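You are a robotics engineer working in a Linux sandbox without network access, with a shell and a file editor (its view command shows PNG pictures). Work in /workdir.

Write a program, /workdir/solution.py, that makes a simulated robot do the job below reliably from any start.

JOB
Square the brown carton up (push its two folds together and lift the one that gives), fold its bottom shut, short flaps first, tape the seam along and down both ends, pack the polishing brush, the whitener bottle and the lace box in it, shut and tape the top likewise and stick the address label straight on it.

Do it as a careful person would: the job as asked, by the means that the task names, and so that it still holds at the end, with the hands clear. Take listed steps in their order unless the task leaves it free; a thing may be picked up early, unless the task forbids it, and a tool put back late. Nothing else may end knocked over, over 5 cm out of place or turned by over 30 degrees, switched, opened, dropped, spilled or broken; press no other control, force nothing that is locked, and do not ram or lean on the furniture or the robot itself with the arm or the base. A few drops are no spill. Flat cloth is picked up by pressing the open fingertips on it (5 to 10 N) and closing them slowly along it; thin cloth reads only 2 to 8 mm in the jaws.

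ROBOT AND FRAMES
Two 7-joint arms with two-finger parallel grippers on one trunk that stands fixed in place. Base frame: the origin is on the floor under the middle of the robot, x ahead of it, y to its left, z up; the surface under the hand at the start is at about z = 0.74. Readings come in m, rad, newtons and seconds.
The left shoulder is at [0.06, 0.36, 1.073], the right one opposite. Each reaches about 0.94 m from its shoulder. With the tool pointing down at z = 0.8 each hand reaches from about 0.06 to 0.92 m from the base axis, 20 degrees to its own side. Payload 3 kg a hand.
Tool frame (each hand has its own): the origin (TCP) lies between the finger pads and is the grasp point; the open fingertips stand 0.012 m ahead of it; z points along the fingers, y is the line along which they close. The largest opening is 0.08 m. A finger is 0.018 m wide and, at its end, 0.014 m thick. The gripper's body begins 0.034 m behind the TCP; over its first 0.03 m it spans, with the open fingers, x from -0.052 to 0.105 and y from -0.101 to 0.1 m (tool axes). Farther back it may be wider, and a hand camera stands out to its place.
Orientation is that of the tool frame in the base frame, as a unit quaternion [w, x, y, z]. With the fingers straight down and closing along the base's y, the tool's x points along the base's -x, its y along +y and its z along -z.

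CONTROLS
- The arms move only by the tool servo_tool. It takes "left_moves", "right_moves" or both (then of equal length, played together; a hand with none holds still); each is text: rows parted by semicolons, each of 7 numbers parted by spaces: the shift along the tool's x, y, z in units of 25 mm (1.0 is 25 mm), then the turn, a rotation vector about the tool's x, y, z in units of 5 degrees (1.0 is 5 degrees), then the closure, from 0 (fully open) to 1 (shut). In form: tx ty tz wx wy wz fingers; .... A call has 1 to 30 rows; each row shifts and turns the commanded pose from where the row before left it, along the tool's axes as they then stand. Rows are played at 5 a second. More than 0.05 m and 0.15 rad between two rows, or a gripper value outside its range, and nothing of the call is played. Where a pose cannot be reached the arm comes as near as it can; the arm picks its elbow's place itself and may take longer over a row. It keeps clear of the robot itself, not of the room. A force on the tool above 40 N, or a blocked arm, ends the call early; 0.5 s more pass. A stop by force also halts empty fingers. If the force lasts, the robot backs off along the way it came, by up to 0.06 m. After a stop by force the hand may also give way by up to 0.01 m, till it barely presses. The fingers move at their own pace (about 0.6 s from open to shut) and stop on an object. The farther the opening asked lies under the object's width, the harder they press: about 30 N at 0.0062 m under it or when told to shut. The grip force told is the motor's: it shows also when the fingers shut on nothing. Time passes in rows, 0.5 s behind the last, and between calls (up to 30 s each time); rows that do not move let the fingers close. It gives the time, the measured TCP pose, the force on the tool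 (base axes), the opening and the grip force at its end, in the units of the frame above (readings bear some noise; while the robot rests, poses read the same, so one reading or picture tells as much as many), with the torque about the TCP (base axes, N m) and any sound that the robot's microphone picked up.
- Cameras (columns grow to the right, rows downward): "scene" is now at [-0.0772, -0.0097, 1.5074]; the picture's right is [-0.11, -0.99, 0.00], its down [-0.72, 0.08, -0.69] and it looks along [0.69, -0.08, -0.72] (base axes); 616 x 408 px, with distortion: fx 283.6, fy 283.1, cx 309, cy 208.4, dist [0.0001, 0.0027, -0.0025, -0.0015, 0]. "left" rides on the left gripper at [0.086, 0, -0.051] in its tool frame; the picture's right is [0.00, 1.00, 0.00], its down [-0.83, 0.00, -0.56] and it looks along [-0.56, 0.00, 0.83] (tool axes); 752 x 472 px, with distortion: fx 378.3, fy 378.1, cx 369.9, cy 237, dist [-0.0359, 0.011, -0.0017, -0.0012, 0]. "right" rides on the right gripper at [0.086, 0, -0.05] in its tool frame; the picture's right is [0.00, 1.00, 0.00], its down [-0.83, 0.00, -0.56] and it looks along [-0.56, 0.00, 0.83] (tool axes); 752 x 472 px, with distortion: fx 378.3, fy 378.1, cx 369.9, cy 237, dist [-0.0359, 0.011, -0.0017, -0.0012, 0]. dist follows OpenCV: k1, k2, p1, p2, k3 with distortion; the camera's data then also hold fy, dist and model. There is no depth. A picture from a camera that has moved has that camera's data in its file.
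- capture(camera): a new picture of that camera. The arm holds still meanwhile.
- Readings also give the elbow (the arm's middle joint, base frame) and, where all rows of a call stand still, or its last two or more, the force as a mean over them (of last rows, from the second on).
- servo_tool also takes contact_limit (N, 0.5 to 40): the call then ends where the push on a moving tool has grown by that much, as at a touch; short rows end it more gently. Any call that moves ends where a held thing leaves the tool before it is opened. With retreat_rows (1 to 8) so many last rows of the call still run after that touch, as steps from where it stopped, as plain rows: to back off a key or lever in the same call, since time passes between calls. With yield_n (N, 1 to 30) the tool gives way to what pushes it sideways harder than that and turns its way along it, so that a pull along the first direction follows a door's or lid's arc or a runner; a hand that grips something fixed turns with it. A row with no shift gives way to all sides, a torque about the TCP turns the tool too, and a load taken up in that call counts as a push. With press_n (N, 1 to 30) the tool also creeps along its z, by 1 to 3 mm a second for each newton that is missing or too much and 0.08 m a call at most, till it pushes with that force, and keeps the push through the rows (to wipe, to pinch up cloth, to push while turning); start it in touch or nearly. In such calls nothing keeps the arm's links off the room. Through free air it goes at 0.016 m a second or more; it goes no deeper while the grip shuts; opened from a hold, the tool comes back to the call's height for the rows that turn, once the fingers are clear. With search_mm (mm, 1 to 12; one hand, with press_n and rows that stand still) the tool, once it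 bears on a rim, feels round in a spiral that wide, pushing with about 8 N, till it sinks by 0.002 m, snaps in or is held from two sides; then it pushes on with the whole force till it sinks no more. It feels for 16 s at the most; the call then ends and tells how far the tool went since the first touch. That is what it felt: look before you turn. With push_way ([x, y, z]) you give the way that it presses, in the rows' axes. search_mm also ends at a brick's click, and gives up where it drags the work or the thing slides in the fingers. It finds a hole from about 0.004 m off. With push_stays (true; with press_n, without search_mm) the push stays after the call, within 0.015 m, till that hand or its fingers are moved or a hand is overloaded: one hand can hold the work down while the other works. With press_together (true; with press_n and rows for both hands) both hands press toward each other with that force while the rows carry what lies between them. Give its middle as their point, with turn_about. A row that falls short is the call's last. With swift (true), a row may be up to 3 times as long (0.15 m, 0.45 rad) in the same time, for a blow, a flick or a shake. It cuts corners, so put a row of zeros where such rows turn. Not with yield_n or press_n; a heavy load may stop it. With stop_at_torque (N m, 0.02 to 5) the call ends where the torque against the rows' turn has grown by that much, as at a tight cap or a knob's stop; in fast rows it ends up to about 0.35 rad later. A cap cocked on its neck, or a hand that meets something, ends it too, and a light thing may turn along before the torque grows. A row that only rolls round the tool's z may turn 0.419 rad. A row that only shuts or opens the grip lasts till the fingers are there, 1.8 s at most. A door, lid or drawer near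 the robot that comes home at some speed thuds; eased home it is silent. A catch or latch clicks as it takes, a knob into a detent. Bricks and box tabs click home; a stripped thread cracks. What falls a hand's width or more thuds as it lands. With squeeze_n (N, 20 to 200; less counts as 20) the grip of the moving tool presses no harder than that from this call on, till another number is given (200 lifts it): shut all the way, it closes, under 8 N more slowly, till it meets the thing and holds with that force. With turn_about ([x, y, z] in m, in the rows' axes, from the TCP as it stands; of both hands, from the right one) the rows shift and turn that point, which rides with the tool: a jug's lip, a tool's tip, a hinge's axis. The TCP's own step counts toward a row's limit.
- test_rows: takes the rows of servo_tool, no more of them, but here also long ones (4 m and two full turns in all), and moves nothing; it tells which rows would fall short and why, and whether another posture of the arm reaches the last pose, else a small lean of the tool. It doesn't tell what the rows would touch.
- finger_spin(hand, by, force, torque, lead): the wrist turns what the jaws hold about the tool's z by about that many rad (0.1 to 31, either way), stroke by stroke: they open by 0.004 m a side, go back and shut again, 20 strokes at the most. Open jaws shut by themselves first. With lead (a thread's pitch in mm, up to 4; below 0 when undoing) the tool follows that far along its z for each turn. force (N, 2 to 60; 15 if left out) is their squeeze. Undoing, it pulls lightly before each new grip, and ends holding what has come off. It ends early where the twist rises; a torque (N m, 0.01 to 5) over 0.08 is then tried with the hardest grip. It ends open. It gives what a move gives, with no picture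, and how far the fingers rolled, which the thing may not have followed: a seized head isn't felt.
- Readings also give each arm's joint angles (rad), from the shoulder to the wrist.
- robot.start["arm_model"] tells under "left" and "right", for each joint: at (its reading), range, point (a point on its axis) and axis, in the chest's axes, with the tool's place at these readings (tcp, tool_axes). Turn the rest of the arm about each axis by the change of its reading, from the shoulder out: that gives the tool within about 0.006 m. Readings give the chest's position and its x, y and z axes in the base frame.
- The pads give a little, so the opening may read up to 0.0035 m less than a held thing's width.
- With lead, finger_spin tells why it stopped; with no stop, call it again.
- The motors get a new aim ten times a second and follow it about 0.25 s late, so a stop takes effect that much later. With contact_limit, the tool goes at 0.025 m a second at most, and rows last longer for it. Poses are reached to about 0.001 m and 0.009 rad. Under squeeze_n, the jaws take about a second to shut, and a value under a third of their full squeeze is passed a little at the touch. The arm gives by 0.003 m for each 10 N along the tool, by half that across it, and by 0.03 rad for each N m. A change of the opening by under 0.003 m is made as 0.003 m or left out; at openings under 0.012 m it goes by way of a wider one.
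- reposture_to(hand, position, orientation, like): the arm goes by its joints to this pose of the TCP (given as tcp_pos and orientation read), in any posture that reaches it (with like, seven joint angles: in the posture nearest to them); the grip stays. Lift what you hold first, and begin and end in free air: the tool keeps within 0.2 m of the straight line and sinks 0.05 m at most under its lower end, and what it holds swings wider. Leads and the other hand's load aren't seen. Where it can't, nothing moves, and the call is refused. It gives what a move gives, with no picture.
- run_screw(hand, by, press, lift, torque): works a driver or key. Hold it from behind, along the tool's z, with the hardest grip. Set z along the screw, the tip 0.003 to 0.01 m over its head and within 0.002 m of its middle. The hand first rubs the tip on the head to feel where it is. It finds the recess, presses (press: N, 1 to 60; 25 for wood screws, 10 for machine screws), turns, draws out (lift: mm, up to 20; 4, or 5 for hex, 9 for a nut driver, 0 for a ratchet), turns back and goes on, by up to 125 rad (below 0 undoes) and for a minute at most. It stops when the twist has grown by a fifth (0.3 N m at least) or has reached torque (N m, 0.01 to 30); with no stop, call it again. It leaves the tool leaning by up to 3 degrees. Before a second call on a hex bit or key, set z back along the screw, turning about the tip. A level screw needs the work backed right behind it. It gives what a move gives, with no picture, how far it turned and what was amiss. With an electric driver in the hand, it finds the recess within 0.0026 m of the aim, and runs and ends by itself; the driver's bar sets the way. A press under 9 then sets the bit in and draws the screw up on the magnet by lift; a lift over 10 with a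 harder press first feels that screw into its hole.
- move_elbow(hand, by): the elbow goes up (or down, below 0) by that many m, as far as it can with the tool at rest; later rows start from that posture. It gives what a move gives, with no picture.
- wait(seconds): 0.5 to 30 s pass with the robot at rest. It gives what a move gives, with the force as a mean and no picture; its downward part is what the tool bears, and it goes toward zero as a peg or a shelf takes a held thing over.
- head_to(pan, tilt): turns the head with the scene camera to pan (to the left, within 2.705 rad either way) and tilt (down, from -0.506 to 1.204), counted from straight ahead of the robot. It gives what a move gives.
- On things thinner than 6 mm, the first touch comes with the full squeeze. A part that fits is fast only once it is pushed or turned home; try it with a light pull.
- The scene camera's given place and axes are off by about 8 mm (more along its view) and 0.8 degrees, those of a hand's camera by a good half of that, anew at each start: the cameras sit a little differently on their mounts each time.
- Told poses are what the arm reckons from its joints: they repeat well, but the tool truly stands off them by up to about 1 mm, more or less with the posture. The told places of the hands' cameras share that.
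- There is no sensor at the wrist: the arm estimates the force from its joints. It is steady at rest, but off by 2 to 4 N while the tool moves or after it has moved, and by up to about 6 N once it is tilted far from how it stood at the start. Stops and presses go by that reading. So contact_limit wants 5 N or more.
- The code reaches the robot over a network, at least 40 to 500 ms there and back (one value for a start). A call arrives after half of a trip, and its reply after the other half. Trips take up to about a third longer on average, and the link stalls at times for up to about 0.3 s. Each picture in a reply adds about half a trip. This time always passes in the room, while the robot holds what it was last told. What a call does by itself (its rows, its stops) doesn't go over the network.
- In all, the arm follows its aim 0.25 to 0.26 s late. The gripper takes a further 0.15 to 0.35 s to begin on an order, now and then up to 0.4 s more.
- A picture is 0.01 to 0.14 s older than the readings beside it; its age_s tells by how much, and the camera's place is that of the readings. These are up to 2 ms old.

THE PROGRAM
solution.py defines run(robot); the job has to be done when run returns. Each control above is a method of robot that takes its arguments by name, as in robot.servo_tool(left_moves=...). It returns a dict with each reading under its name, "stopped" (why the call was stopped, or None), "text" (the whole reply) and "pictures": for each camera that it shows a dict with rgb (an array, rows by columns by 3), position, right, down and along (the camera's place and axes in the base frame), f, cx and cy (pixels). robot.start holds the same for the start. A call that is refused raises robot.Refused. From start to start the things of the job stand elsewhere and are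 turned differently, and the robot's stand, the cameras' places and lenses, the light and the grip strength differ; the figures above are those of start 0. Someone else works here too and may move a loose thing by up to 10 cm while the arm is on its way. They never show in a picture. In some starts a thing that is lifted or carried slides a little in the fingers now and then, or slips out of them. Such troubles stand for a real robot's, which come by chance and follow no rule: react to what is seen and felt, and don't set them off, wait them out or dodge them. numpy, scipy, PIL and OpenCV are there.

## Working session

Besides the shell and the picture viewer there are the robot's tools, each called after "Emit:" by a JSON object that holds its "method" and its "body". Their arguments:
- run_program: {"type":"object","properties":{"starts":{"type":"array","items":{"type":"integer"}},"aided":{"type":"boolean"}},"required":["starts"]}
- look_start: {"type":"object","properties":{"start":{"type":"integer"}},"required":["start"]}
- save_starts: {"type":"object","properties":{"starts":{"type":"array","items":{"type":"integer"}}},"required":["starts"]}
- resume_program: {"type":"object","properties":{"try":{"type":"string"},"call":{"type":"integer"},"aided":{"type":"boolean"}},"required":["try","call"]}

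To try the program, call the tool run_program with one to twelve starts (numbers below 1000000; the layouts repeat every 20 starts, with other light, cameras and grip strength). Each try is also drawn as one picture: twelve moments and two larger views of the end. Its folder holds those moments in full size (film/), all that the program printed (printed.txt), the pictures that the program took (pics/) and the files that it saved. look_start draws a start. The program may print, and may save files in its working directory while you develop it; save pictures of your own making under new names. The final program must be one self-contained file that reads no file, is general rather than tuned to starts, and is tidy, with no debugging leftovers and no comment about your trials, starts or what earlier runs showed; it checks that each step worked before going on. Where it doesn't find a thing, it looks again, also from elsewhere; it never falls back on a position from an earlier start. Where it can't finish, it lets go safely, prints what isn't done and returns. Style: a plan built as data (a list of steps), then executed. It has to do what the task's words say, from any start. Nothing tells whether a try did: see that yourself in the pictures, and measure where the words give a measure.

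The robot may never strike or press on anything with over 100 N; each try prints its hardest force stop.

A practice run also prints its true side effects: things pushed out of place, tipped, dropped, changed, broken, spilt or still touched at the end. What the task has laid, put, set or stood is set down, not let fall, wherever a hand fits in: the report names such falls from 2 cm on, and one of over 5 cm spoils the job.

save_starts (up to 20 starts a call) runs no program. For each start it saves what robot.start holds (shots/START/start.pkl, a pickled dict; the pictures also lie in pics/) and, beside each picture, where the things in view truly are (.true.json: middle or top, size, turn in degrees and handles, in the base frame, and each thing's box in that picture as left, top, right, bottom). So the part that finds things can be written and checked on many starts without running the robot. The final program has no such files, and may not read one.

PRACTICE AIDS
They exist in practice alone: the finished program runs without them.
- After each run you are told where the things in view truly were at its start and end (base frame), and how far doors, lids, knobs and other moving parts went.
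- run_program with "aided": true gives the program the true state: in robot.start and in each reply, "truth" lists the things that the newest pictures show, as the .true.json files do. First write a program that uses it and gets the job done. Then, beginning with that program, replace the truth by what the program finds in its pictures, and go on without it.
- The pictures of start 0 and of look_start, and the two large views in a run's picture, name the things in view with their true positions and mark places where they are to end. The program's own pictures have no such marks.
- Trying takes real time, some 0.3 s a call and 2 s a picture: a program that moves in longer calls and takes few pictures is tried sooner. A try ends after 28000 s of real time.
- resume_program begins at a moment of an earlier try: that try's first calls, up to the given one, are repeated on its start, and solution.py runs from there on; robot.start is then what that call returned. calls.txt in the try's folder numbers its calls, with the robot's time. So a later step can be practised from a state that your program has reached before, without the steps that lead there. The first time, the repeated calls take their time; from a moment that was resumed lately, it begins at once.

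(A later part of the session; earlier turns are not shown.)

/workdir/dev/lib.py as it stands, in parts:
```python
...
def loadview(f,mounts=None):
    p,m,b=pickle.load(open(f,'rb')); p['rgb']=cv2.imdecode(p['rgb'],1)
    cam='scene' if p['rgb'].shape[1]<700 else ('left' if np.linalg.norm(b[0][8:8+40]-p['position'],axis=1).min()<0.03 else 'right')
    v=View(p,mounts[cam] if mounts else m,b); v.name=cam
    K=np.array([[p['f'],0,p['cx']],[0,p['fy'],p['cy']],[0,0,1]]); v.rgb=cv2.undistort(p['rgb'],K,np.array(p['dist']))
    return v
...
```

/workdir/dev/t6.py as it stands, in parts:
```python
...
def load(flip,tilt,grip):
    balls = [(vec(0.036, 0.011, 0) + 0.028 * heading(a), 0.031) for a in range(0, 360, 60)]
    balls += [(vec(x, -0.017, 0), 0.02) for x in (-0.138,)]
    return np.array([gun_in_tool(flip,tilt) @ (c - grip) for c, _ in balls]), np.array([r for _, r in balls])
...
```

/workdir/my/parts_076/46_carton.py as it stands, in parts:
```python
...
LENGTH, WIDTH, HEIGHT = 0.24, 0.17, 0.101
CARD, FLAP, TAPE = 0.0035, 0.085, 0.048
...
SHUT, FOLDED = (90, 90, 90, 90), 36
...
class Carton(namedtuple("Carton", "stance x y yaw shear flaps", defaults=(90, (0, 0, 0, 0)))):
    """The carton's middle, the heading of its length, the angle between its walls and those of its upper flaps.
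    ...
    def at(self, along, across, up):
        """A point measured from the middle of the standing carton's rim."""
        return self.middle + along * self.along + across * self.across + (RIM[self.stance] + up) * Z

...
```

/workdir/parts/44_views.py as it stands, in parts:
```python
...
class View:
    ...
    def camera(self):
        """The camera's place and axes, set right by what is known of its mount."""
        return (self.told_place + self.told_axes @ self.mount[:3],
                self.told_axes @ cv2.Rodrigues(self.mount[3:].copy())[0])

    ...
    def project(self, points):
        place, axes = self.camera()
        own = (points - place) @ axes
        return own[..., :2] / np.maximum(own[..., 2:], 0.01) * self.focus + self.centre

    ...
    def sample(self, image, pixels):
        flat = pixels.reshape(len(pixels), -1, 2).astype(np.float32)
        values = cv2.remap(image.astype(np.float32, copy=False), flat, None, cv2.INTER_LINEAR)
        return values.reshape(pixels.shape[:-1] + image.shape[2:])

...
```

View /workdir/my/m.png

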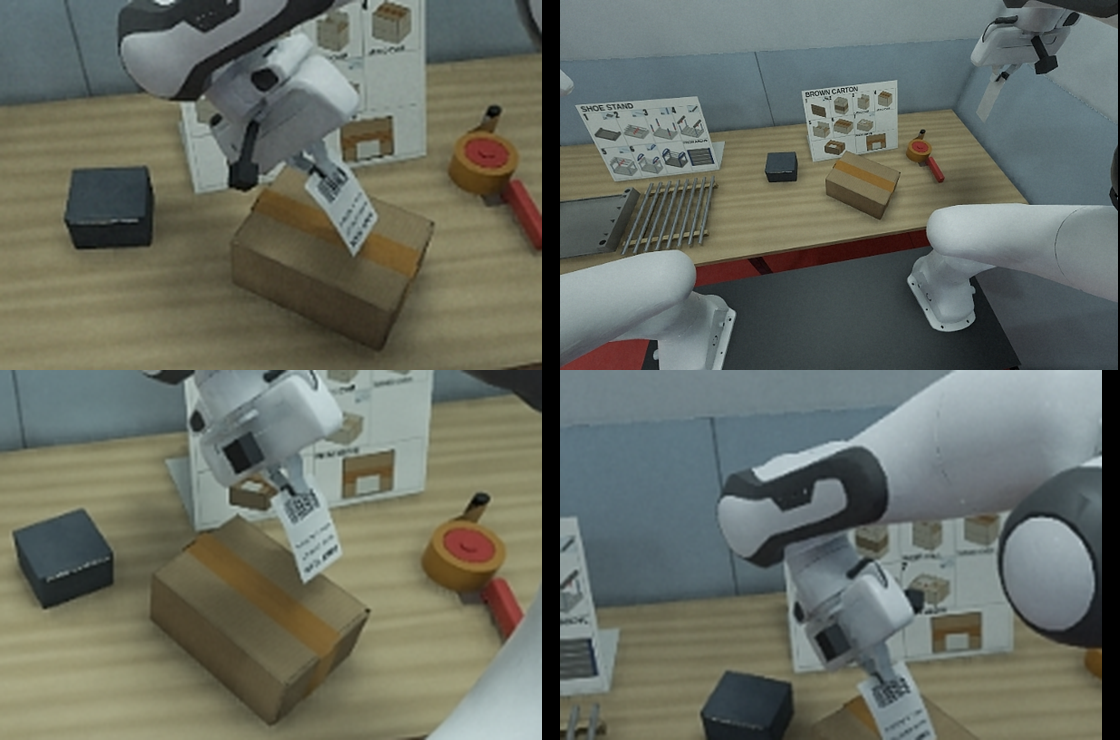

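```bash
cd /workdir; cat > dev/f51.py <<'E'
import re,glob,numpy as np,sys
for d in sorted(sum((glob.glob('/workdir/runs/%s_*'%r) for r in sys.argv[1:]),[])):
    try: L=open(d+'/log.txt').read().split('\n')
    except: continue
    a=[i for i,l in enumerate(L) if l.startswith('## 10 lay_label')]
    if not a: continue
    seg=L[a[0]:]; seg=seg[:[i for i,l in enumerate(seg) if l.startswith('#=')][0]+1]
    caps=[re.search(r"\} +(\[.*?\]) (\S+)/",l) for l in seg if ' capture ' in l]; caps=[c for c in caps if c]
    g=re.findall(r'g(0\.[1-9])/(\d+)',' '.join(seg))
    if len(caps)>1: print(d[-12:],g[:1],np.round(1000*(np.array(eval(caps[1][1]))-eval(caps[0][1]))),float(caps[1][2])-float(caps[0][2]),'FAIL'*any('FAILED' in l for l in seg))
E
python3 dev/f51.py 066 067 072 076 083; cat parts/30_planner.py
```

```text
/067_start32 [('0.2', '38')] [4. 1. 0.] -1.0 
/072_start22 [('0.2', '36')] [0. 0. 0.] 0.0 
/072_start27 [('0.3', '22')] [3. 3. 0.] 0.0 
/072_start36 [('0.3', '34')] [0. 0. 0.] 0.0 FAIL
/072_start48 [('0.4', '23')] [1. 1. 0.] 0.0 FAIL
/076_start40 [('0.4', '35')] [-4. -2.  0.] 1.0 
/076_start61 [('0.3', '34')] [0. 0. 0.] -1.0 
/076_start64 [('0.4', '29')] [2. 3. 0.] -1.0 
/076_start70 [('0.3', '36')] [2. 4. 0.] -1.0 
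/076_start77 [('0.5', '21')] [1. 3. 0.] -1.0 
/083_start82 [('0.3', '36')] [2. 4. 0.] -1.0 
/083_start83 [('0.3', '40')] [28. 13.  0.] 6.0 
/083_start85 [('0.4', '29')] [2. 2. 0.] 0.0 
/083_start86 [('0.4', '22')] [2. 2. 0.] 0.0 
/083_start88 [('0.4', '21')] [2. 2. 0.] 0.0 
/083_start89 [('0.5', '22')] [3. 2. 0.] 0.0 
/083_start91 [('0.4', '40')] [-2.  0.  0.] 1.0 
/083_start93 [('0.3', '22')] [7. 7. 0.] -2.0 
/083_start94 [('0.3', '42')] [1. 1. 0.] 0.0 
/083_start95 [('0.3', '32')] [2. 4. 0.] -1.0 
/083_start98 [('0.2', '40')] [1. 2. 0.] 0.0 FAIL

# ---------------------------------------------------------------- choosing postures

Way = namedtuple("Way", "poses side cost note", defaults=(0, 0.0, None))
Choice = namedtuple("Choice", "way postures balls merit")
THOROUGH = 60


def merit(slack, room):
    """1 and more is comfortable, below 0 is impossible."""
    slack, room = (slack - 0.04) / 0.2, room / 0.02
    return np.minimum(np.minimum(slack, room), 1) + 0.1 * np.clip(slack, 0, 3) + 0.05 * np.clip(room, 0, 3)


class Planner:
    """Picks, among several ways to do a step, the one that leaves the arms most room."""

    def __init__(self, start):
        chest = np.array(start["chest position"])
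        self.arms = {h: Arm(start["arm_model"][h], chest) for h in HANDS}
        self.random = np.random.default_rng(0)
        self.shunned = {h: [] for h in HANDS}

    def seeds(self, hand, targets, each):
        arm = self.arms[hand]
        n = len(targets) * each
        q = self.random.uniform([0, -0.6, -1.5, 1.2, -2.2, 0.4, arm.low[6] + 0.5],
                                [0, 0.9, 1.5, 2.6, 2.2, 2.2, arm.high[6] - 0.5], (n, 7))
        offset = np.repeat(targets, each, 0) - arm.point[0]
        q[:, 0] = arm.axis[0, 2] * np.arctan2(offset[:, 1], offset[:, 0]) - 0.7 * q[:, 2]
        return np.clip(q, arm.low, arm.high)

    def rate(self, hand, ways, blocks, bulk=(), load=NO_LOAD, each=12, close=()):
        """Follows all ways from several postures, best first.

        Nothing may touch the blocks, only fingers and load the bulk, and only the hand what is close.
        """
        arm = self.arms[hand]
        p = np.array([[pose.p for pose in way.poses] for way in ways])
        R = np.array([[pose.R for pose in way.poses] for way in ways])
        centres, radii = hand_balls(p, R, [[pose.gap for pose in way.poses] for way in ways], load)
        body = slice(FINGER_BALLS, len(HAND_RADII))
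        hand_room = np.minimum(2 * clearance(centres, radii, [TRUNK, *blocks]),
                               3 * clearance(centres[..., body, :], radii[body], [FLOOR, *bulk]) + 0.012).min(1)
        index = np.flatnonzero(hand_room > 0)
        if not len(index):
            return []
        middle = p.shape[1] // 2
        q = self.seeds(hand, p[index, middle], each)
        index = np.repeat(index, each)
        q, miss = arm.solve(q, p[index, middle], R[index, middle], 14, ease=0.15)
        track = q[:, None]
        for k in (*range(middle - 1, -1, -1), *range(1, p.shape[1]), None):
            good = (miss < 0.003) & (arm.slack(q) > 0.04)
            index, track = index[good], track[good]
            if not len(index):
                return []
            if k is not None:
                q, miss = arm.solve(track[:, -1], p[index, k], R[index, k], 3)
                miss += np.abs(q - track[:, -1]).max(1) > 1.0
                track = np.concatenate([track, q[:, None]], 1)
        track = track[:, middle:]
        room = arm.room(track, (centres[index], radii), [FLOOR, *blocks, *bulk, *close]).min(1)
        worth = merit(np.minimum(arm.slack(track), 4 * arm.agility(track)).min(1), np.minimum(room, hand_room[index]))
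        worth -= np.array([way.cost for way in ways])[index] * (worth > 0) * np.minimum(worth, 1)
        worth *= 1 - 0.04 * np.abs(track[:, 0, :3]).sum(1)
        for posture in self.shunned[hand]:
            worth *= np.where(np.abs(track - posture).max(2).min(1) < 0.3, 0.4, 1)
        links, link_radii = arm.balls(track)
        return [Choice(ways[index[i]], track[i],
                       (np.concatenate([links[i], centres[index[i]]], 1), np.concatenate([link_radii, radii])),
                       worth[i]) for i in np.argsort(-worth) if worth[i] > 0]

    def connect(self, hand, begin, end, free):
        """A chain of postures from begin to end whose legs are free, from two trees that grow towards each other, or None."""
        trees = [[[begin]], [[end]]]
        for tried in range(50):
            own, other = trees[::1 - 2 * (tried % 2)]
            tips, far_tips = (np.array([branch[-1] for branch in tree]) for tree in (own, other))
            aims = begin + (end - begin) * self.random.uniform(0, 1, (40, 1)) + self.random.normal(0, 0.3 + 0.02 * tried, (40, 7))
            roots = np.linalg.norm(aims[:, None] - tips, axis=2).argmin(1)
            steps = aims - tips[roots]
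            new = tips[roots] + steps * self.random.uniform(0.2, 0.9, (40, 1)) / np.linalg.norm(steps, axis=1, keepdims=True)
            good = (self.arms[hand].slack(new) > 0.12) & free(tips[roots], new, 8)
            own += [own[root] + [q] for root, q in zip(roots[good], new[good])]
            facing = np.linalg.norm(new[good, None] - far_tips, axis=2).argmin(1)
            for k in np.flatnonzero(free(new[good], far_tips[facing])):
                chain = own[len(tips) + k] + other[facing[k]][::-1]
                return chain[::1 - 2 * (tried % 2)]
        return None

    @staticmethod
    def pair(lefts, rights):
        """The best two choices, one for each hand, that belong together and keep clear of each other."""
        best, best_merit = None, 0
        for keep, side in itertools.product((14, 70), {choice.way.side for choice in lefts}):
            L, R = (varied([c for c in choices if c.way.side == side], keep) for choices in (lefts, rights))
            if not L or not R or keep > 14 and (best_merit > 0.5 or max(len(L), len(R)) <= 14):
                continue
            right_balls = np.array([c.balls[0] for c in R])
            for left in L:
                if left.merit <= best_merit:
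                    break
                room = between(*left.balls, right_balls, R[0].balls[1]).min(1)
                own = np.array([c.merit for c in R])
                worth = np.minimum(np.minimum(own, left.merit), room / 0.02) + 0.01 * (own + left.merit) * (room > 0)
                if worth.max() > best_merit:
                    best, best_merit = {"left": left, "right": R[worth.argmax()]}, worth.max()
        return best_merit, best


def beside(choices, centres, radii):
    """The merit and the best of the choices, given another arm that may be at any of some places (n x m x 3)."""
    best = (0, None)
    for choice in choices:
        if choice.merit <= best[0]:
            break
        room = between(choice.balls[0][:, None], choice.balls[1], centres, radii).min()
        best = max(best, (min(choice.merit, room / 0.02), choice), key=lambda rated: rated[0])
    return best


def varied(choices, keep):
    """The best few choices, leaving out those that repeat a way in nearly the same posture."""
    kept = []
    for choice in choices:
        if all(c.way is not choice.way or np.abs(c.postures[0] - choice.postures[0]).max() > 0.45 for c in kept):
            kept.append(choice)
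            if len(kept) == keep:
                break
    return kept
```

```bash
cd /workdir; cat > dev/f52.py <<'E'
exec(open('/workdir/dev/lib.py').read())
out=[]
for d in sorted(sum((glob.glob('/workdir/runs/%s_*'%r) for r in sys.argv[1:]),[])):
    L=open(d+'/log.txt').read().split('\n'); caps=[i for i,l in enumerate(L) if re.match(r'[\d.]+ capture',l) and not L[i-1].startswith('FAILED')]
    fs=sorted(glob.glob(d+'/view*.pkl'))
    for f,i in list(zip(fs[::-1],caps[::-1]))[::-1]:
        if 'scene' in L[i]: continue
        j=next((k for k in range(i,len(L)) if L[k].startswith('#=')),None)
        if j is None or 'tape_seam' not in L[j] or not any('reposture' in x for x in L[i-1:i]) : continue
        m=re.search(r'(bottom up|upright) (\S+) (\S+) yaw (\S+)',L[j]); c=Carton(m[1],float(m[2]),float(m[3]),float(m[4]),90,SHUT)
        out.append((d[-11:],L[i].split()[0],f,c,any('FAILED' in x for x in L[i:i+2])))
pickle.dump([(a,b,f,tuple(c),x) for a,b,f,c,x in out],open('/workdir/my/insp.pkl','wb'))
for a,t,f,c,fail in out:
    v=loadview(f); way=np.sign((v.camera()[0]-c.middle)@c.along)
    def red(across):
        seam=[c.at(way*al,across,CARD) for al in np.arange(0,0.115,0.01)]; wall=[c.at(way*(LENGTH/2+CARD),across,-dn) for dn in np.arange(0.01,0.045,0.008)]
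        return v.sample(v.redness,v.project(np.array(seam+wall)))
    mid=red(0.008); side=np.minimum(red(0.05),red(-0.05)); side2=np.maximum(red(0.05),red(-0.05))
    print(a,t,'seam %.2f/%.2f'%(mid[:12].min(),(mid-side2)[:12].min()),'wall',np.round(100*mid[12:]).astype(int),'rel',np.round(100*(mid-side2)[12:]).astype(int),'FAIL'*fail)
E
python3 dev/f52.py 083 | cut -c5-
```

```text
start82 434.6 seam 0.39/0.35 wall [44 43 42 41 42] rel [37 34 34 33 32] 
start82 440.0 seam 0.34/0.33 wall [19 19 19 19 21] rel [15 14 13 14 14] FAIL
start82 449.9 seam 0.39/0.35 wall [44 42 42 41 41] rel [36 34 34 33 33] 
start82 455.5 seam 0.34/0.32 wall [20 19 20 20 20] rel [15 13 14 14 13] 
start82 609.4 seam 0.39/0.36 wall [41 39 38 38 40] rel [34 34 32 32 33] 
start82 614.9 seam 0.34/0.33 wall [19 19 19 19 20] rel [15 14 13 13 14] FAIL
start82 624.9 seam 0.39/0.35 wall [40 40 39 39 40] rel [35 33 33 33 34] 
start82 631.4 seam 0.34/0.33 wall [20 19 18 20 20] rel [15 14 13 14 14] 
start82 781.0 seam 0.39/0.35 wall [41 39 39 39 39] rel [35 32 32 32 32] 
start82 786.4 seam 0.34/0.33 wall [19 19 19 19 20] rel [15 14 13 13 14] FAIL
start82 796.9 seam 0.39/0.35 wall [41 39 40 39 38] rel [35 33 33 32 31] 
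start82 803.0 seam 0.34/0.33 wall [20 20 19 19 19] rel [16 14 14 14 13] 
start82 964.7 seam 0.38/0.35 wall [41 39 39 40 40] rel [35 34 32 33 34] 
start82 970.8 seam 0.33/0.32 wall [19 20 19 19 20] rel [15 15 13 13 14] FAIL
start82 982.2 seam 0.39/0.35 wall [39 39 39 38 39] rel [33 32 32 31 32] 
start82 988.2 seam 0.33/0.33 wall [19 19 19 19 20] rel [15 14 13 13 14] 
start82 1137.7 seam 0.38/0.35 wall [41 38 39 40 39] rel [35 33 33 33 33] 
start82 1143.1 seam 0.33/0.32 wall [19 19 19 19 20] rel [14 13 13 13 13] FAIL
start82 1153.0 seam 0.39/0.35 wall [41 39 39 40 40] rel [35 32 32 34 34] 
start82 1158.3 seam 0.33/0.32 wall [19 19 19 19 21] rel [14 13 13 14 15] 
start82 1316.2 seam 0.38/0.35 wall [42 40 38 38 40] rel [35 34 32 31 34] 
start82 1321.5 seam 0.33/0.32 wall [19 19 19 19 19] rel [15 14 13 14 13] FAIL
start82 1332.2 seam 0.39/0.35 wall [42 40 39 39 38] rel [35 33 31 33 31] 
start82 1338.4 seam 0.33/0.32 wall [20 20 19 19 19] rel [15 14 13 14 14] 
start82 1971.9 seam 0.41/0.37 wall [44 44 45 44 44] rel [31 30 30 29 27] 
start82 1978.6 seam 0.37/0.33 wall [50 50 52 51 52] rel [38 36 38 36 35] 
start83 583.7 seam 0.37/0.32 wall [25 22 22 24 26] rel [18 12 11 13 14] 
start83 590.3 seam 0.42/0.38 wall [52 50 49 47 45] rel [44 42 39 37 35] 
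start83 1071.2 seam 0.39/0.32 wall [47 47 48 49 49] rel [35 34 35 35 34] 
start83 1081.6 seam 0.32/0.28 wall [41 40 40 40 39] rel [35 33 32 32 31] 
start85 450.0 seam 0.38/0.34 wall [45 42 41 40 39] rel [39 36 34 33 33] 
start85 456.0 seam 0.37/0.34 wall [31 33 33 35 36] rel [23 24 24 25 26] 
start85 1043.9 seam 0.39/0.34 wall [51 47 45 43 39] rel [38 33 31 28 23] 
start85 1050.8 seam 0.36/0.32 wall [47 46 45 46 46] rel [39 30 30 29 29] 
start86 480.1 seam 0.36/0.32 wall [52 52 52 56 55] rel [48 46 47 50 49] 
start86 487.5 seam 0.39/0.36 wall [37 38 40 40 14] rel [29 29 30 30  3] 
start86 960.5 seam 0.36/0.33 wall [43 44 44 43 22] rel [36 35 34 32 11] 
start86 972.6 seam 0.43/0.39 wall [50 50 51 52 52] rel [35 35 35 36 35] 
start88 611.6 seam 0.39/0.36 wall [44 44 43 43 42] rel [37 36 34 34 33] 
start88 618.9 seam 0.37/0.34 wall [42 42 37 38 38] rel [30 30 26 25 27] 
start88 1178.6 seam 0.40/0.35 wall [44 44 44 44 45] rel [31 30 29 28 27] 
start88 1185.9 seam 0.29/0.25 wall [48 47 48 47 49] rel [36 34 34 33 33] 
start89 467.1 seam 0.37/0.33 wall [46 45 44 46 46] rel [39 37 35 36 36] 
start89 474.2 seam 0.41/0.38 wall [43 42 41 40 41] rel [35 33 32 31 31] 
start89 941.3 seam 0.38/0.34 wall [51 50 52 53 52] rel [39 36 38 38 37] 
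start89 948.4 seam 0.42/0.38 wall [44 42 43 44 44] rel [31 29 28 28 28] 
start91 478.8 seam 0.37/0.33 wall [4 4 5 5 5] rel [0 0 0 0 0] FAIL
start91 495.4 seam 0.36/0.33 wall [26 12  3  4  4] rel [25 11  0  0 -1] 
start91 649.8 seam 0.36/0.33 wall [54 27  6  6  8] rel [49 21  0 -1  1] FAIL
start91 666.0 seam 0.37/0.33 wall [47 43  6  6  7] rel [43 38  1  0  0] 
start91 821.0 seam 0.37/0.34 wall [53 27  6  7  7] rel [47 20 -1 -1 -1] FAIL
start91 838.2 seam 0.36/0.33 wall [32 32 52 52  8] rel [29 30 48 46  1] 
start91 998.7 seam 0.36/0.33 wall [55 54 54 52 51] rel [49 47 47 44 43] 
start91 1011.2 seam 0.35/0.32 wall [41 41 40 40 40] rel [33 32 31 31 31] 
start91 2221.9 seam 0.38/0.34 wall [42 43 42 43 41] rel [33 32 31 31 28] 
start91 2229.6 seam 0.37/0.34 wall [45 46 46 45 43] rel [33 33 32 30 28] 
start93 447.9 seam 0.40/0.36 wall [42 42 41 42 42] rel [36 35 35 35 35] 
start93 454.9 seam 0.37/0.34 wall [28 28 28 27 27] rel [18 18 18 16 16] 
start93 938.0 seam 0.39/0.35 wall [42 42 43 43 42] rel [32 31 32 30 29] 
start93 949.8 seam 0.35/0.30 wall [47 46 46 46 46] rel [36 34 33 33 30] 
start94 505.7 seam 0.36/0.33 wall [50 53 52 55 53] rel [46 48 47 49 47] 
start94 516.5 seam 0.37/0.34 wall [40 41 42 42 43] rel [33 32 32 32 33] 
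start94 974.5 seam 0.37/0.33 wall [50 50 49 49 44] rel [42 42 41 40 34] 
start94 984.7 seam 0.40/0.35 wall [49 49 49 49 49] rel [36 35 34 34 32] 
start95 643.9 seam 0.41/0.38 wall [55 51 48 45 45] rel [48 43 40 36 35] 
start95 649.8 seam 0.37/0.34 wall [47 46 44 44 44] rel [38 36 34 32 32] 
start95 1067.9 seam 0.42/0.38 wall [46 46 45 43 43] rel [33 32 31 29 28] 
start95 1074.7 seam 0.39/0.34 wall [49 50 50 51 48] rel [36 37 35 36 32] 
start98 461.5 seam 0.41/0.37 wall [44 42 41 41 40] rel [36 32 32 31 30] 
start98 466.9 seam 0.36/0.34 wall [40 40 41 41 41] rel [33 31 33 32 33] 
start98 985.5 seam 0.41/0.37 wall [46 44 44 43 45] rel [33 31 30 29 30] 
start98 991.5 seam 0.38/0.34 wall [50 49 50 52 49] rel [38 36 36 37 33] 
```

```bash
cd /workdir; cat > dev/f53.py <<'E'
exec(open('/workdir/dev/lib.py').read())
prev=None
for a,t,f,c,fail in pickle.load(open('/workdir/my/insp.pkl','rb')):
    if a.endswith('82') and 445<float(t)<1900: continue
    c=Carton(*c); v=loadview(f); way=np.sign((v.camera()[0]-c.middle)@c.along)
    dn=np.arange(0.0,0.08,0.002)
    red=lambda across:v.sample(v.redness,v.project(np.array([c.at(way*(LENGTH/2+CARD),across,-d) for d in dn])))
    rel=red(0)-(red(0.05)+red(-0.05))/2; ok=rel>0.5*max(rel[3:12].max(),0.1)
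    print('\n'+a[-2:] if a!=prev else '',int(1000*dn[np.flatnonzero(ok).max(initial=0)]),end=' '); prev=a
E
python3 dev/f53.py; echo; ls my | head -50
```

```text
82 52  62  78  78 
83 62  50  78  78 
85 52  56  78  78 
86 58  38  78  78 
88 56  58  78  78 
89 62  52  78  78 
91 0  18  18  20  16  38  56  60  78  78 
93 54  58  78  78 
94 54  54  78  78 
95 56  58  78  78 
98 52  58  78  78 
a.txt
b.txt
bg.txt
dry0_10.pkl
dry0_11.pkl
dry0_12.pkl
dry0_13.pkl
dry0_2.pkl
dry0_3.pkl
dry0_4.pkl
dry0_5.pkl
dry0_6.pkl
dry0_7.pkl
dry0_8.pkl
dry0_9.pkl
dry10_10.pkl
dry10_11.pkl
dry10_12.pkl
dry10_13.pkl
dry10_2.pkl
dry10_3.pkl
dry10_4.pkl
dry10_5.pkl
dry10_6.pkl
dry10_7.pkl
dry10_8.pkl
dry10_9.pkl
dry11_10.pkl
dry11_11.pkl
dry11_12.pkl
dry11_13.pkl
dry11_2.pkl
dry11_3.pkl
dry11_4.pkl
dry11_5.pkl
dry11_6.pkl
dry11_7.pkl
dry11_8.pkl
dry11_9.pkl
dry12_10.pkl
dry12_11.pkl
dry12_12.pkl
dry12_13.pkl
dry12_2.pkl
dry12_3.pkl
dry12_4.pkl
dry12_5.pkl
dry12_6.pkl
dry12_7.pkl
dry12_8.pkl
```

```bash
cd /workdir; cat parts/71_handle.py; cat parts/70_steps.py | sed -n 1,60p; python3 dev/z.py 083:99:785s:250,80,530,280 083:99:775h
```

```text
def take(bench, hand, name, pickings, squeeze):
    """Picks a thing up from the table, after a last look at it from above."""
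    hands, pose = bench.hands, bench.things[name]
    merit, choice = beside(pickings, *hands.parked_balls(OTHER[hand]))
    bench.begin((merit, choice and {hand: choice}))
    seen = bench.sight(bench.view(hand), name, pose, seen=0.15)
    if seen:
        change = vec(*(seen.pose - pose)[:2], wrap(seen.pose[2] - pose[2], SYMMETRY[name]))
        if np.linalg.norm(change[:2]) > 0.008 or abs(change[2]) > 8:
            bench.things[name] = seen.pose
            raise Trouble(f"the {name} has been moved")
        pose = pose + change * (seen.seen > 0.85)
    elif name not in bench.found_again:
        bench.lost[name] = bench.things.pop(name)
        raise Trouble(f"the {name} is not under the hand")
    grip = choice.way.note
    hold = fetching_ways(pose, [grip])[0].poses[1]
    hands.move(hand, shifted(hold, 0.055 * Z), step=0.015)
    if hands.move(hand, hold, step=0.005, hold=1, contact_limit=10):
        raise Trouble(f"the {hand} hand met something above the {name}")
    hands.grip({hand: 0}, hold=6, squeeze_n=squeeze)
    if not (grip.width - 0.005 if bench.kind(name) is KINDS[name] else 0.025) < hands.gap(hand) < grip.width + 0.005:
        raise Trouble(f"the {hand} hand missed the {name}")
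    del bench.things[name]
    bench.held[hand], hands.load[hand] = (name, grip, pose), load_of(name, grip)
    hands.shift(hand, 0.11 * Z, step=0.015)


def is_free(bench, name, spot, margin=0.0):
    covered = np.concatenate([points_of(block) for block in blocks_of(name, spot)])
    return spot[0] > bench.edge + 0.04 and clearance(covered, margin, [bench.carton.block(), *bench.blocks(name)]) > 0


def setting_plan(bench, hand, name, grip, pose, wanted):
    """The choice and the spot for setting a thing down: the wanted one, where it was taken from, or near there."""
    for spot in (wanted, pose, *(pose + far * heading(way) for far in (0.03, 0.06) for way in range(0, 360, 60))):
        if spot is pose or is_free(bench, name, spot):
            ways = [way for yaw in (FULL_TURN if name == BOTTLE else (0,)) for way in fetching_ways(spot + yaw * Z, [grip])]
            rated = bench.choose({hand: ways}, [bench.carton.block()], each=THOROUGH, load=NO_LOAD)
            if rated[1]:
                return rated, spot
    return (0, None), None


def put_back(bench, hand, aside=None):
    """Sets what a hand holds down where it belongs, or aside from where it was taken."""
    hands = bench.hands
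    name, grip, pose = bench.held[hand]
    rated, spot = setting_plan(bench, hand, name, grip, pose, bench.homes.get(name, pose) if aside is None else pose + aside)
    hover, hold = bench.take_up(rated)[hand]
    hands.alight({hand: hold._replace(gap=0)})
    hands.grip({hand: hold.gap})
    del bench.held[hand]
    bench.things[name], hands.load[hand] = spot, NO_LOAD
    hands.move(hand, hover, step=0.025)


def lift_aside(bench, hand, name, pickings, by):
    take(bench, hand, name, pickings, GENTLE)
    put_back(bench, hand, by)


def slide_aside(bench, rated):
    hands = bench.hands
    (hand, poses), = bench.begin(rated).items()
    height = hands.feel_down(hand, poses[1], 0.022, 0.01) - 0.003
    hands.move(hand, *(shifted(pose, height * Z) for pose in poses[1:3]), step=0.003, hold=1)
    hands.move(hand, poses[3])
    bench.locate()


def way_aside(bench, name, carton, suits):
    """The move that shifts one of the goods by the shortest way that suits, or None. What no hand can lift is slid."""
    pose, bulk = bench.things[name], [carton.block()]
    block, = blocks_of(name, pose)
    others = bench.blocks(name) + bulk
    needed = min(0.008, clearance(points_of(block), 0.0, others) - 0.001)

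    def shifts(ways, stations):
        for far, way in itertools.product((0.03, 0.045, 0.06, 0.08, 0.11), ways):
            by = far * heading(pose[2] + way)
            swept = np.concatenate([points_of(block) + k * by for k in stations])
            if clearance(swept, 0.0, others) > needed and pose[0] + by[0] > bench.edge + 0.045 and suits(by):
                yield by

    for hand in HANDS:
        for by in shifts(FULL_TURN, (1,)) if bench.pickings(name, hand, carton) else ():
            grips = [choice.way.note for choice in bench.pickings(name, hand, carton, by)]
            pickings = [c for c in bench.pickings(name, hand, carton) if any(c.way.note is grip for grip in grips)]
            if pickings:
                return partial(lift_aside, bench, hand, name, pickings, by)
    for by in shifts(SLIDES[name], (0.3, 0.6, 1)):
        rated = bench.choose_either(sliding_ways(block.centre + block.half * Z, by), bulk=bulk, without=[name])
        if rated[0] > 0.3:
            return partial(slide_aside, bench, rated)
    return None


def give_way(bench):
    """Moves the nearest of the goods that can be moved away from the carton. Tells whether there was one."""
    def room(name, by=0 * X):
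        return bench.carton.room(blocks_of(name, bench.things[name] + by))

    for name in sorted(set(GOODS) & set(bench.things), key=room):
        move = room(name) < 0.12 and way_aside(bench, name, bench.carton, lambda by: room(name, by) > room(name) + 0.05)
        if move:
            move()
            return True
    return False


def lies_inside(bench, name):
    """Whether the carton's floor, seen from above, shows the bottle's cap or is covered enough for a thing to be in."""
    view = name in GOODS and bench.carton.stance == UPRIGHT and bench.look_down(bench.carton.middle, 0)
    if not view:
        return False
    floor = view.colour[shape_of(view, [view.project(bench.carton.ring(0, 0.015 - HEIGHT))])]
    light, red, blue = (floor - np.median(floor, 0)).T
    covered = np.mean((light < -0.85) | (np.abs(red) > 0.1) | (blue > 0.15))
    return {BOX: covered > 0.05, BRUSH: covered > 0.185, BOTTLE: teal(light, red, blue).mean() > 0.002}[name]


def find_again(bench, name):
    """A hand looks where the head sees something like a lost thing, in the carton, where it was lost, and all round."""
    stances = next((pair for pair in UPSET.items() if name in pair), [name])
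    looks = [(own, kinds[own]) for own in stances for kinds in (KINDS, ON_ITS_SIDE) if own in kinds]

    def best_in(view, seen):
        found = [(s.match + 0.12 * (own == FALLEN), own, kind, s.pose) for own, kind in looks
                 for s in [view and bench.sight(view, own, seen=seen, kind=kind)] if s and s.match > 0.82]
        return max(found, key=lambda one: one[0])[1:] if found else None

    hint = best_in(bench.view(), 0.3)
    if not hint and lies_inside(bench, name):
        print(f"The {name} has fallen into the carton.")
        del bench.lost[name]
        return
    targets = [bench.lost[name], *(bench.carton.middle + 0.2 * heading(way) for way in range(0, 360, 60))]
    for _ in range(12):
        if not hint and not targets:
            return
        target = hint[2] if hint else targets.pop(0)
        hint = best_in(bench.look_down(target, 18 * (name in ON_ITS_SIDE)), 0.7)
        if hint and math.dist(hint[2][:2], target[:2]) < 0.06:
            own, kind, pose = hint
            bench.found_again[own], bench.things[own] = kind, pose
            del bench.lost[name]
            return


def need(name, bench):
    if name in bench.lost or UPSET.get(name) in {**bench.lost, **bench.things}:
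        raise Trouble(f"the {name} is not to be found")


def lay_gun_flat(bench):
    hands, pose = bench.hands, bench.things[ON_EDGE]
    tracks = bench.begin(bench.choose_either(tipping_ways(pose), bulk=[bench.carton.block()], without=[ON_EDGE], each=THOROUGH))
    bench.lost[GUN] = bench.things.pop(ON_EDGE)
    if hands.play(tracks, 1, 2, step=0.005, contact_limit=10):
        raise Trouble("a hand came down on the tape gun")
    hands.play(tracks, 2, 3, hold=5, squeeze_n=FIRM)
    hands.play(tracks, 3, 5, step=0.01)
    hands.play(tracks, 5, 6, hold=4)
    hands.play(tracks, 6, step=0.008)
    find_again(bench, GUN)


def stand_bottle_up(bench):
    """Takes the fallen bottle by its cap and sets it down with the hand tipped. Where need be, first lays it handier."""
    def pickings(hand, grip, by=0 * X):
        return [choice for choice in bench.pickings(FALLEN, hand, bench.carton, by) if choice.way.note is grip]

    pose = bench.things[FALLEN]
    by_cap, by_body = (list(itertools.product(HANDS, grips)) for grips in (GRIPS[FALLEN][:2], GRIPS[FALLEN][2:]))
    for hand, grip in by_cap:
        if pickings(hand, grip):
            take(bench, hand, FALLEN, pickings(hand, grip), GENTLE)
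            bench.held[hand] = BOTTLE, stood_up(grip), pose
            return put_back(bench, hand)
    for far, way, yaw in itertools.product((0.02, 0.07, 0.13), range(0, 360, 60), range(0, 360, 45)):
        by = far * heading(way) + yaw * Z
        if is_free(bench, FALLEN, pose + by, 0.01) and any(pickings(hand, grip, by) for hand, grip in by_cap):
            for hand, grip in by_body:
                if pickings(hand, grip) and pickings(hand, grip, by):
                    return lift_aside(bench, hand, FALLEN, pickings(hand, grip), by)
    raise Trouble("the fallen bottle is out of reach")

# ---------------------------------------------------------------- the steps

def find_things(bench):
    """Finds the loose things with the head's camera, turning the head where one is missing."""
    seen = {}
    for pan, tilt in ((0, 0), (0.3, 0), (-0.3, 0), (0, 0.25), (0, -0.25)):
        bench.aim_head(pan, tilt)
        view = bench.view()
        if not seen:
            bench.note_room(view)
        for name in (*GOODS, LABEL, GUN):
            if not seen.get(name):
                seen[name] = bench.sight(view, name, seen=0.5)
        if all(seen.values()):
            if pan or tilt:
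                bench.aim_head()
            bench.things = {name: s.pose for name, s in seen.items()}
            return seen
    raise Trouble("not found: " + ", ".join(name for name in seen if not seen[name]))


def survey(bench):
    """Finds everything, and sets the three cameras right against each other on the loose things."""
    hands = bench.hands
    bench.note_room(View(bench.robot.start["pictures"]["scene"], bench.mounts["scene"], hands.all_balls()))
    hands.park(bench.blocks())
    seen = {name: [s] for name, s in find_things(bench).items()}
    for hand, names in (("left", (*GOODS, LABEL)), ("right", (GUN,))):
        places = np.array([bench.things[name][:2] for name in names])
        target = vec(*(places.min(0) + places.max(0)) / 2, TABLE + 0.04)
        poses = bench.take_up(bench.choose({hand: looking_ways(target, OPEN)}))[hand]
        for part in (poses[:1], poses[1:4], poses[4:]):
            hands.move(hand, *part, swing=0.145, hold=1)
            view = bench.view(hand)
            for name in names:
                seen[name] += filter(None, [bench.sight(view, name, bench.things[name])])
    hands.park(bench.blocks())
    view = bench.view()
    for name, first in list(bench.things.items()):
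        again = bench.sight(view, name, first, seen=0.5)
        if len(seen[name]) < 3 or not again or math.dist(again.pose[:2], first[:2]) > 0.008:
            del seen[name]
            continue
        seen[name] = [s._replace(pose=vec(*s.pose[:2], first[2] + wrap(s.pose[2] - first[2], SYMMETRY[name])))
                      for s in seen[name] + [again]]
    if GUN not in seen or len(seen) < 3:
        raise Trouble("too few things were seen from all sides")
    poses = calibrate(seen, bench.mounts)
    bench.things = {name: poses[name] if name in poses else getattr(bench.sight(view, name, seen=0.5), "pose", pose)
                    for name, pose in bench.things.items()}
    bench.note_room(view)
    bench.fixed.append(other_work(view, bench.edge, max(pose[1] for pose in bench.things.values())))
    between_y = (bench.things[LABEL][1] + bench.things[GUN][1]) / 2
    guesses = [Carton(LYING, bench.edge + 0.2, between_y, yaw, 2) for yaw in range(-135, -44, 3)]
    bench.carton, score = bench.fit_carton(view, guesses, 0.16)
    if score < 0.7:
        raise Trouble("the flat carton is not to be seen")
    bench.maybe = [bench.carton]
386_scene.png 784.8; 385_right.png 784.8; 
```

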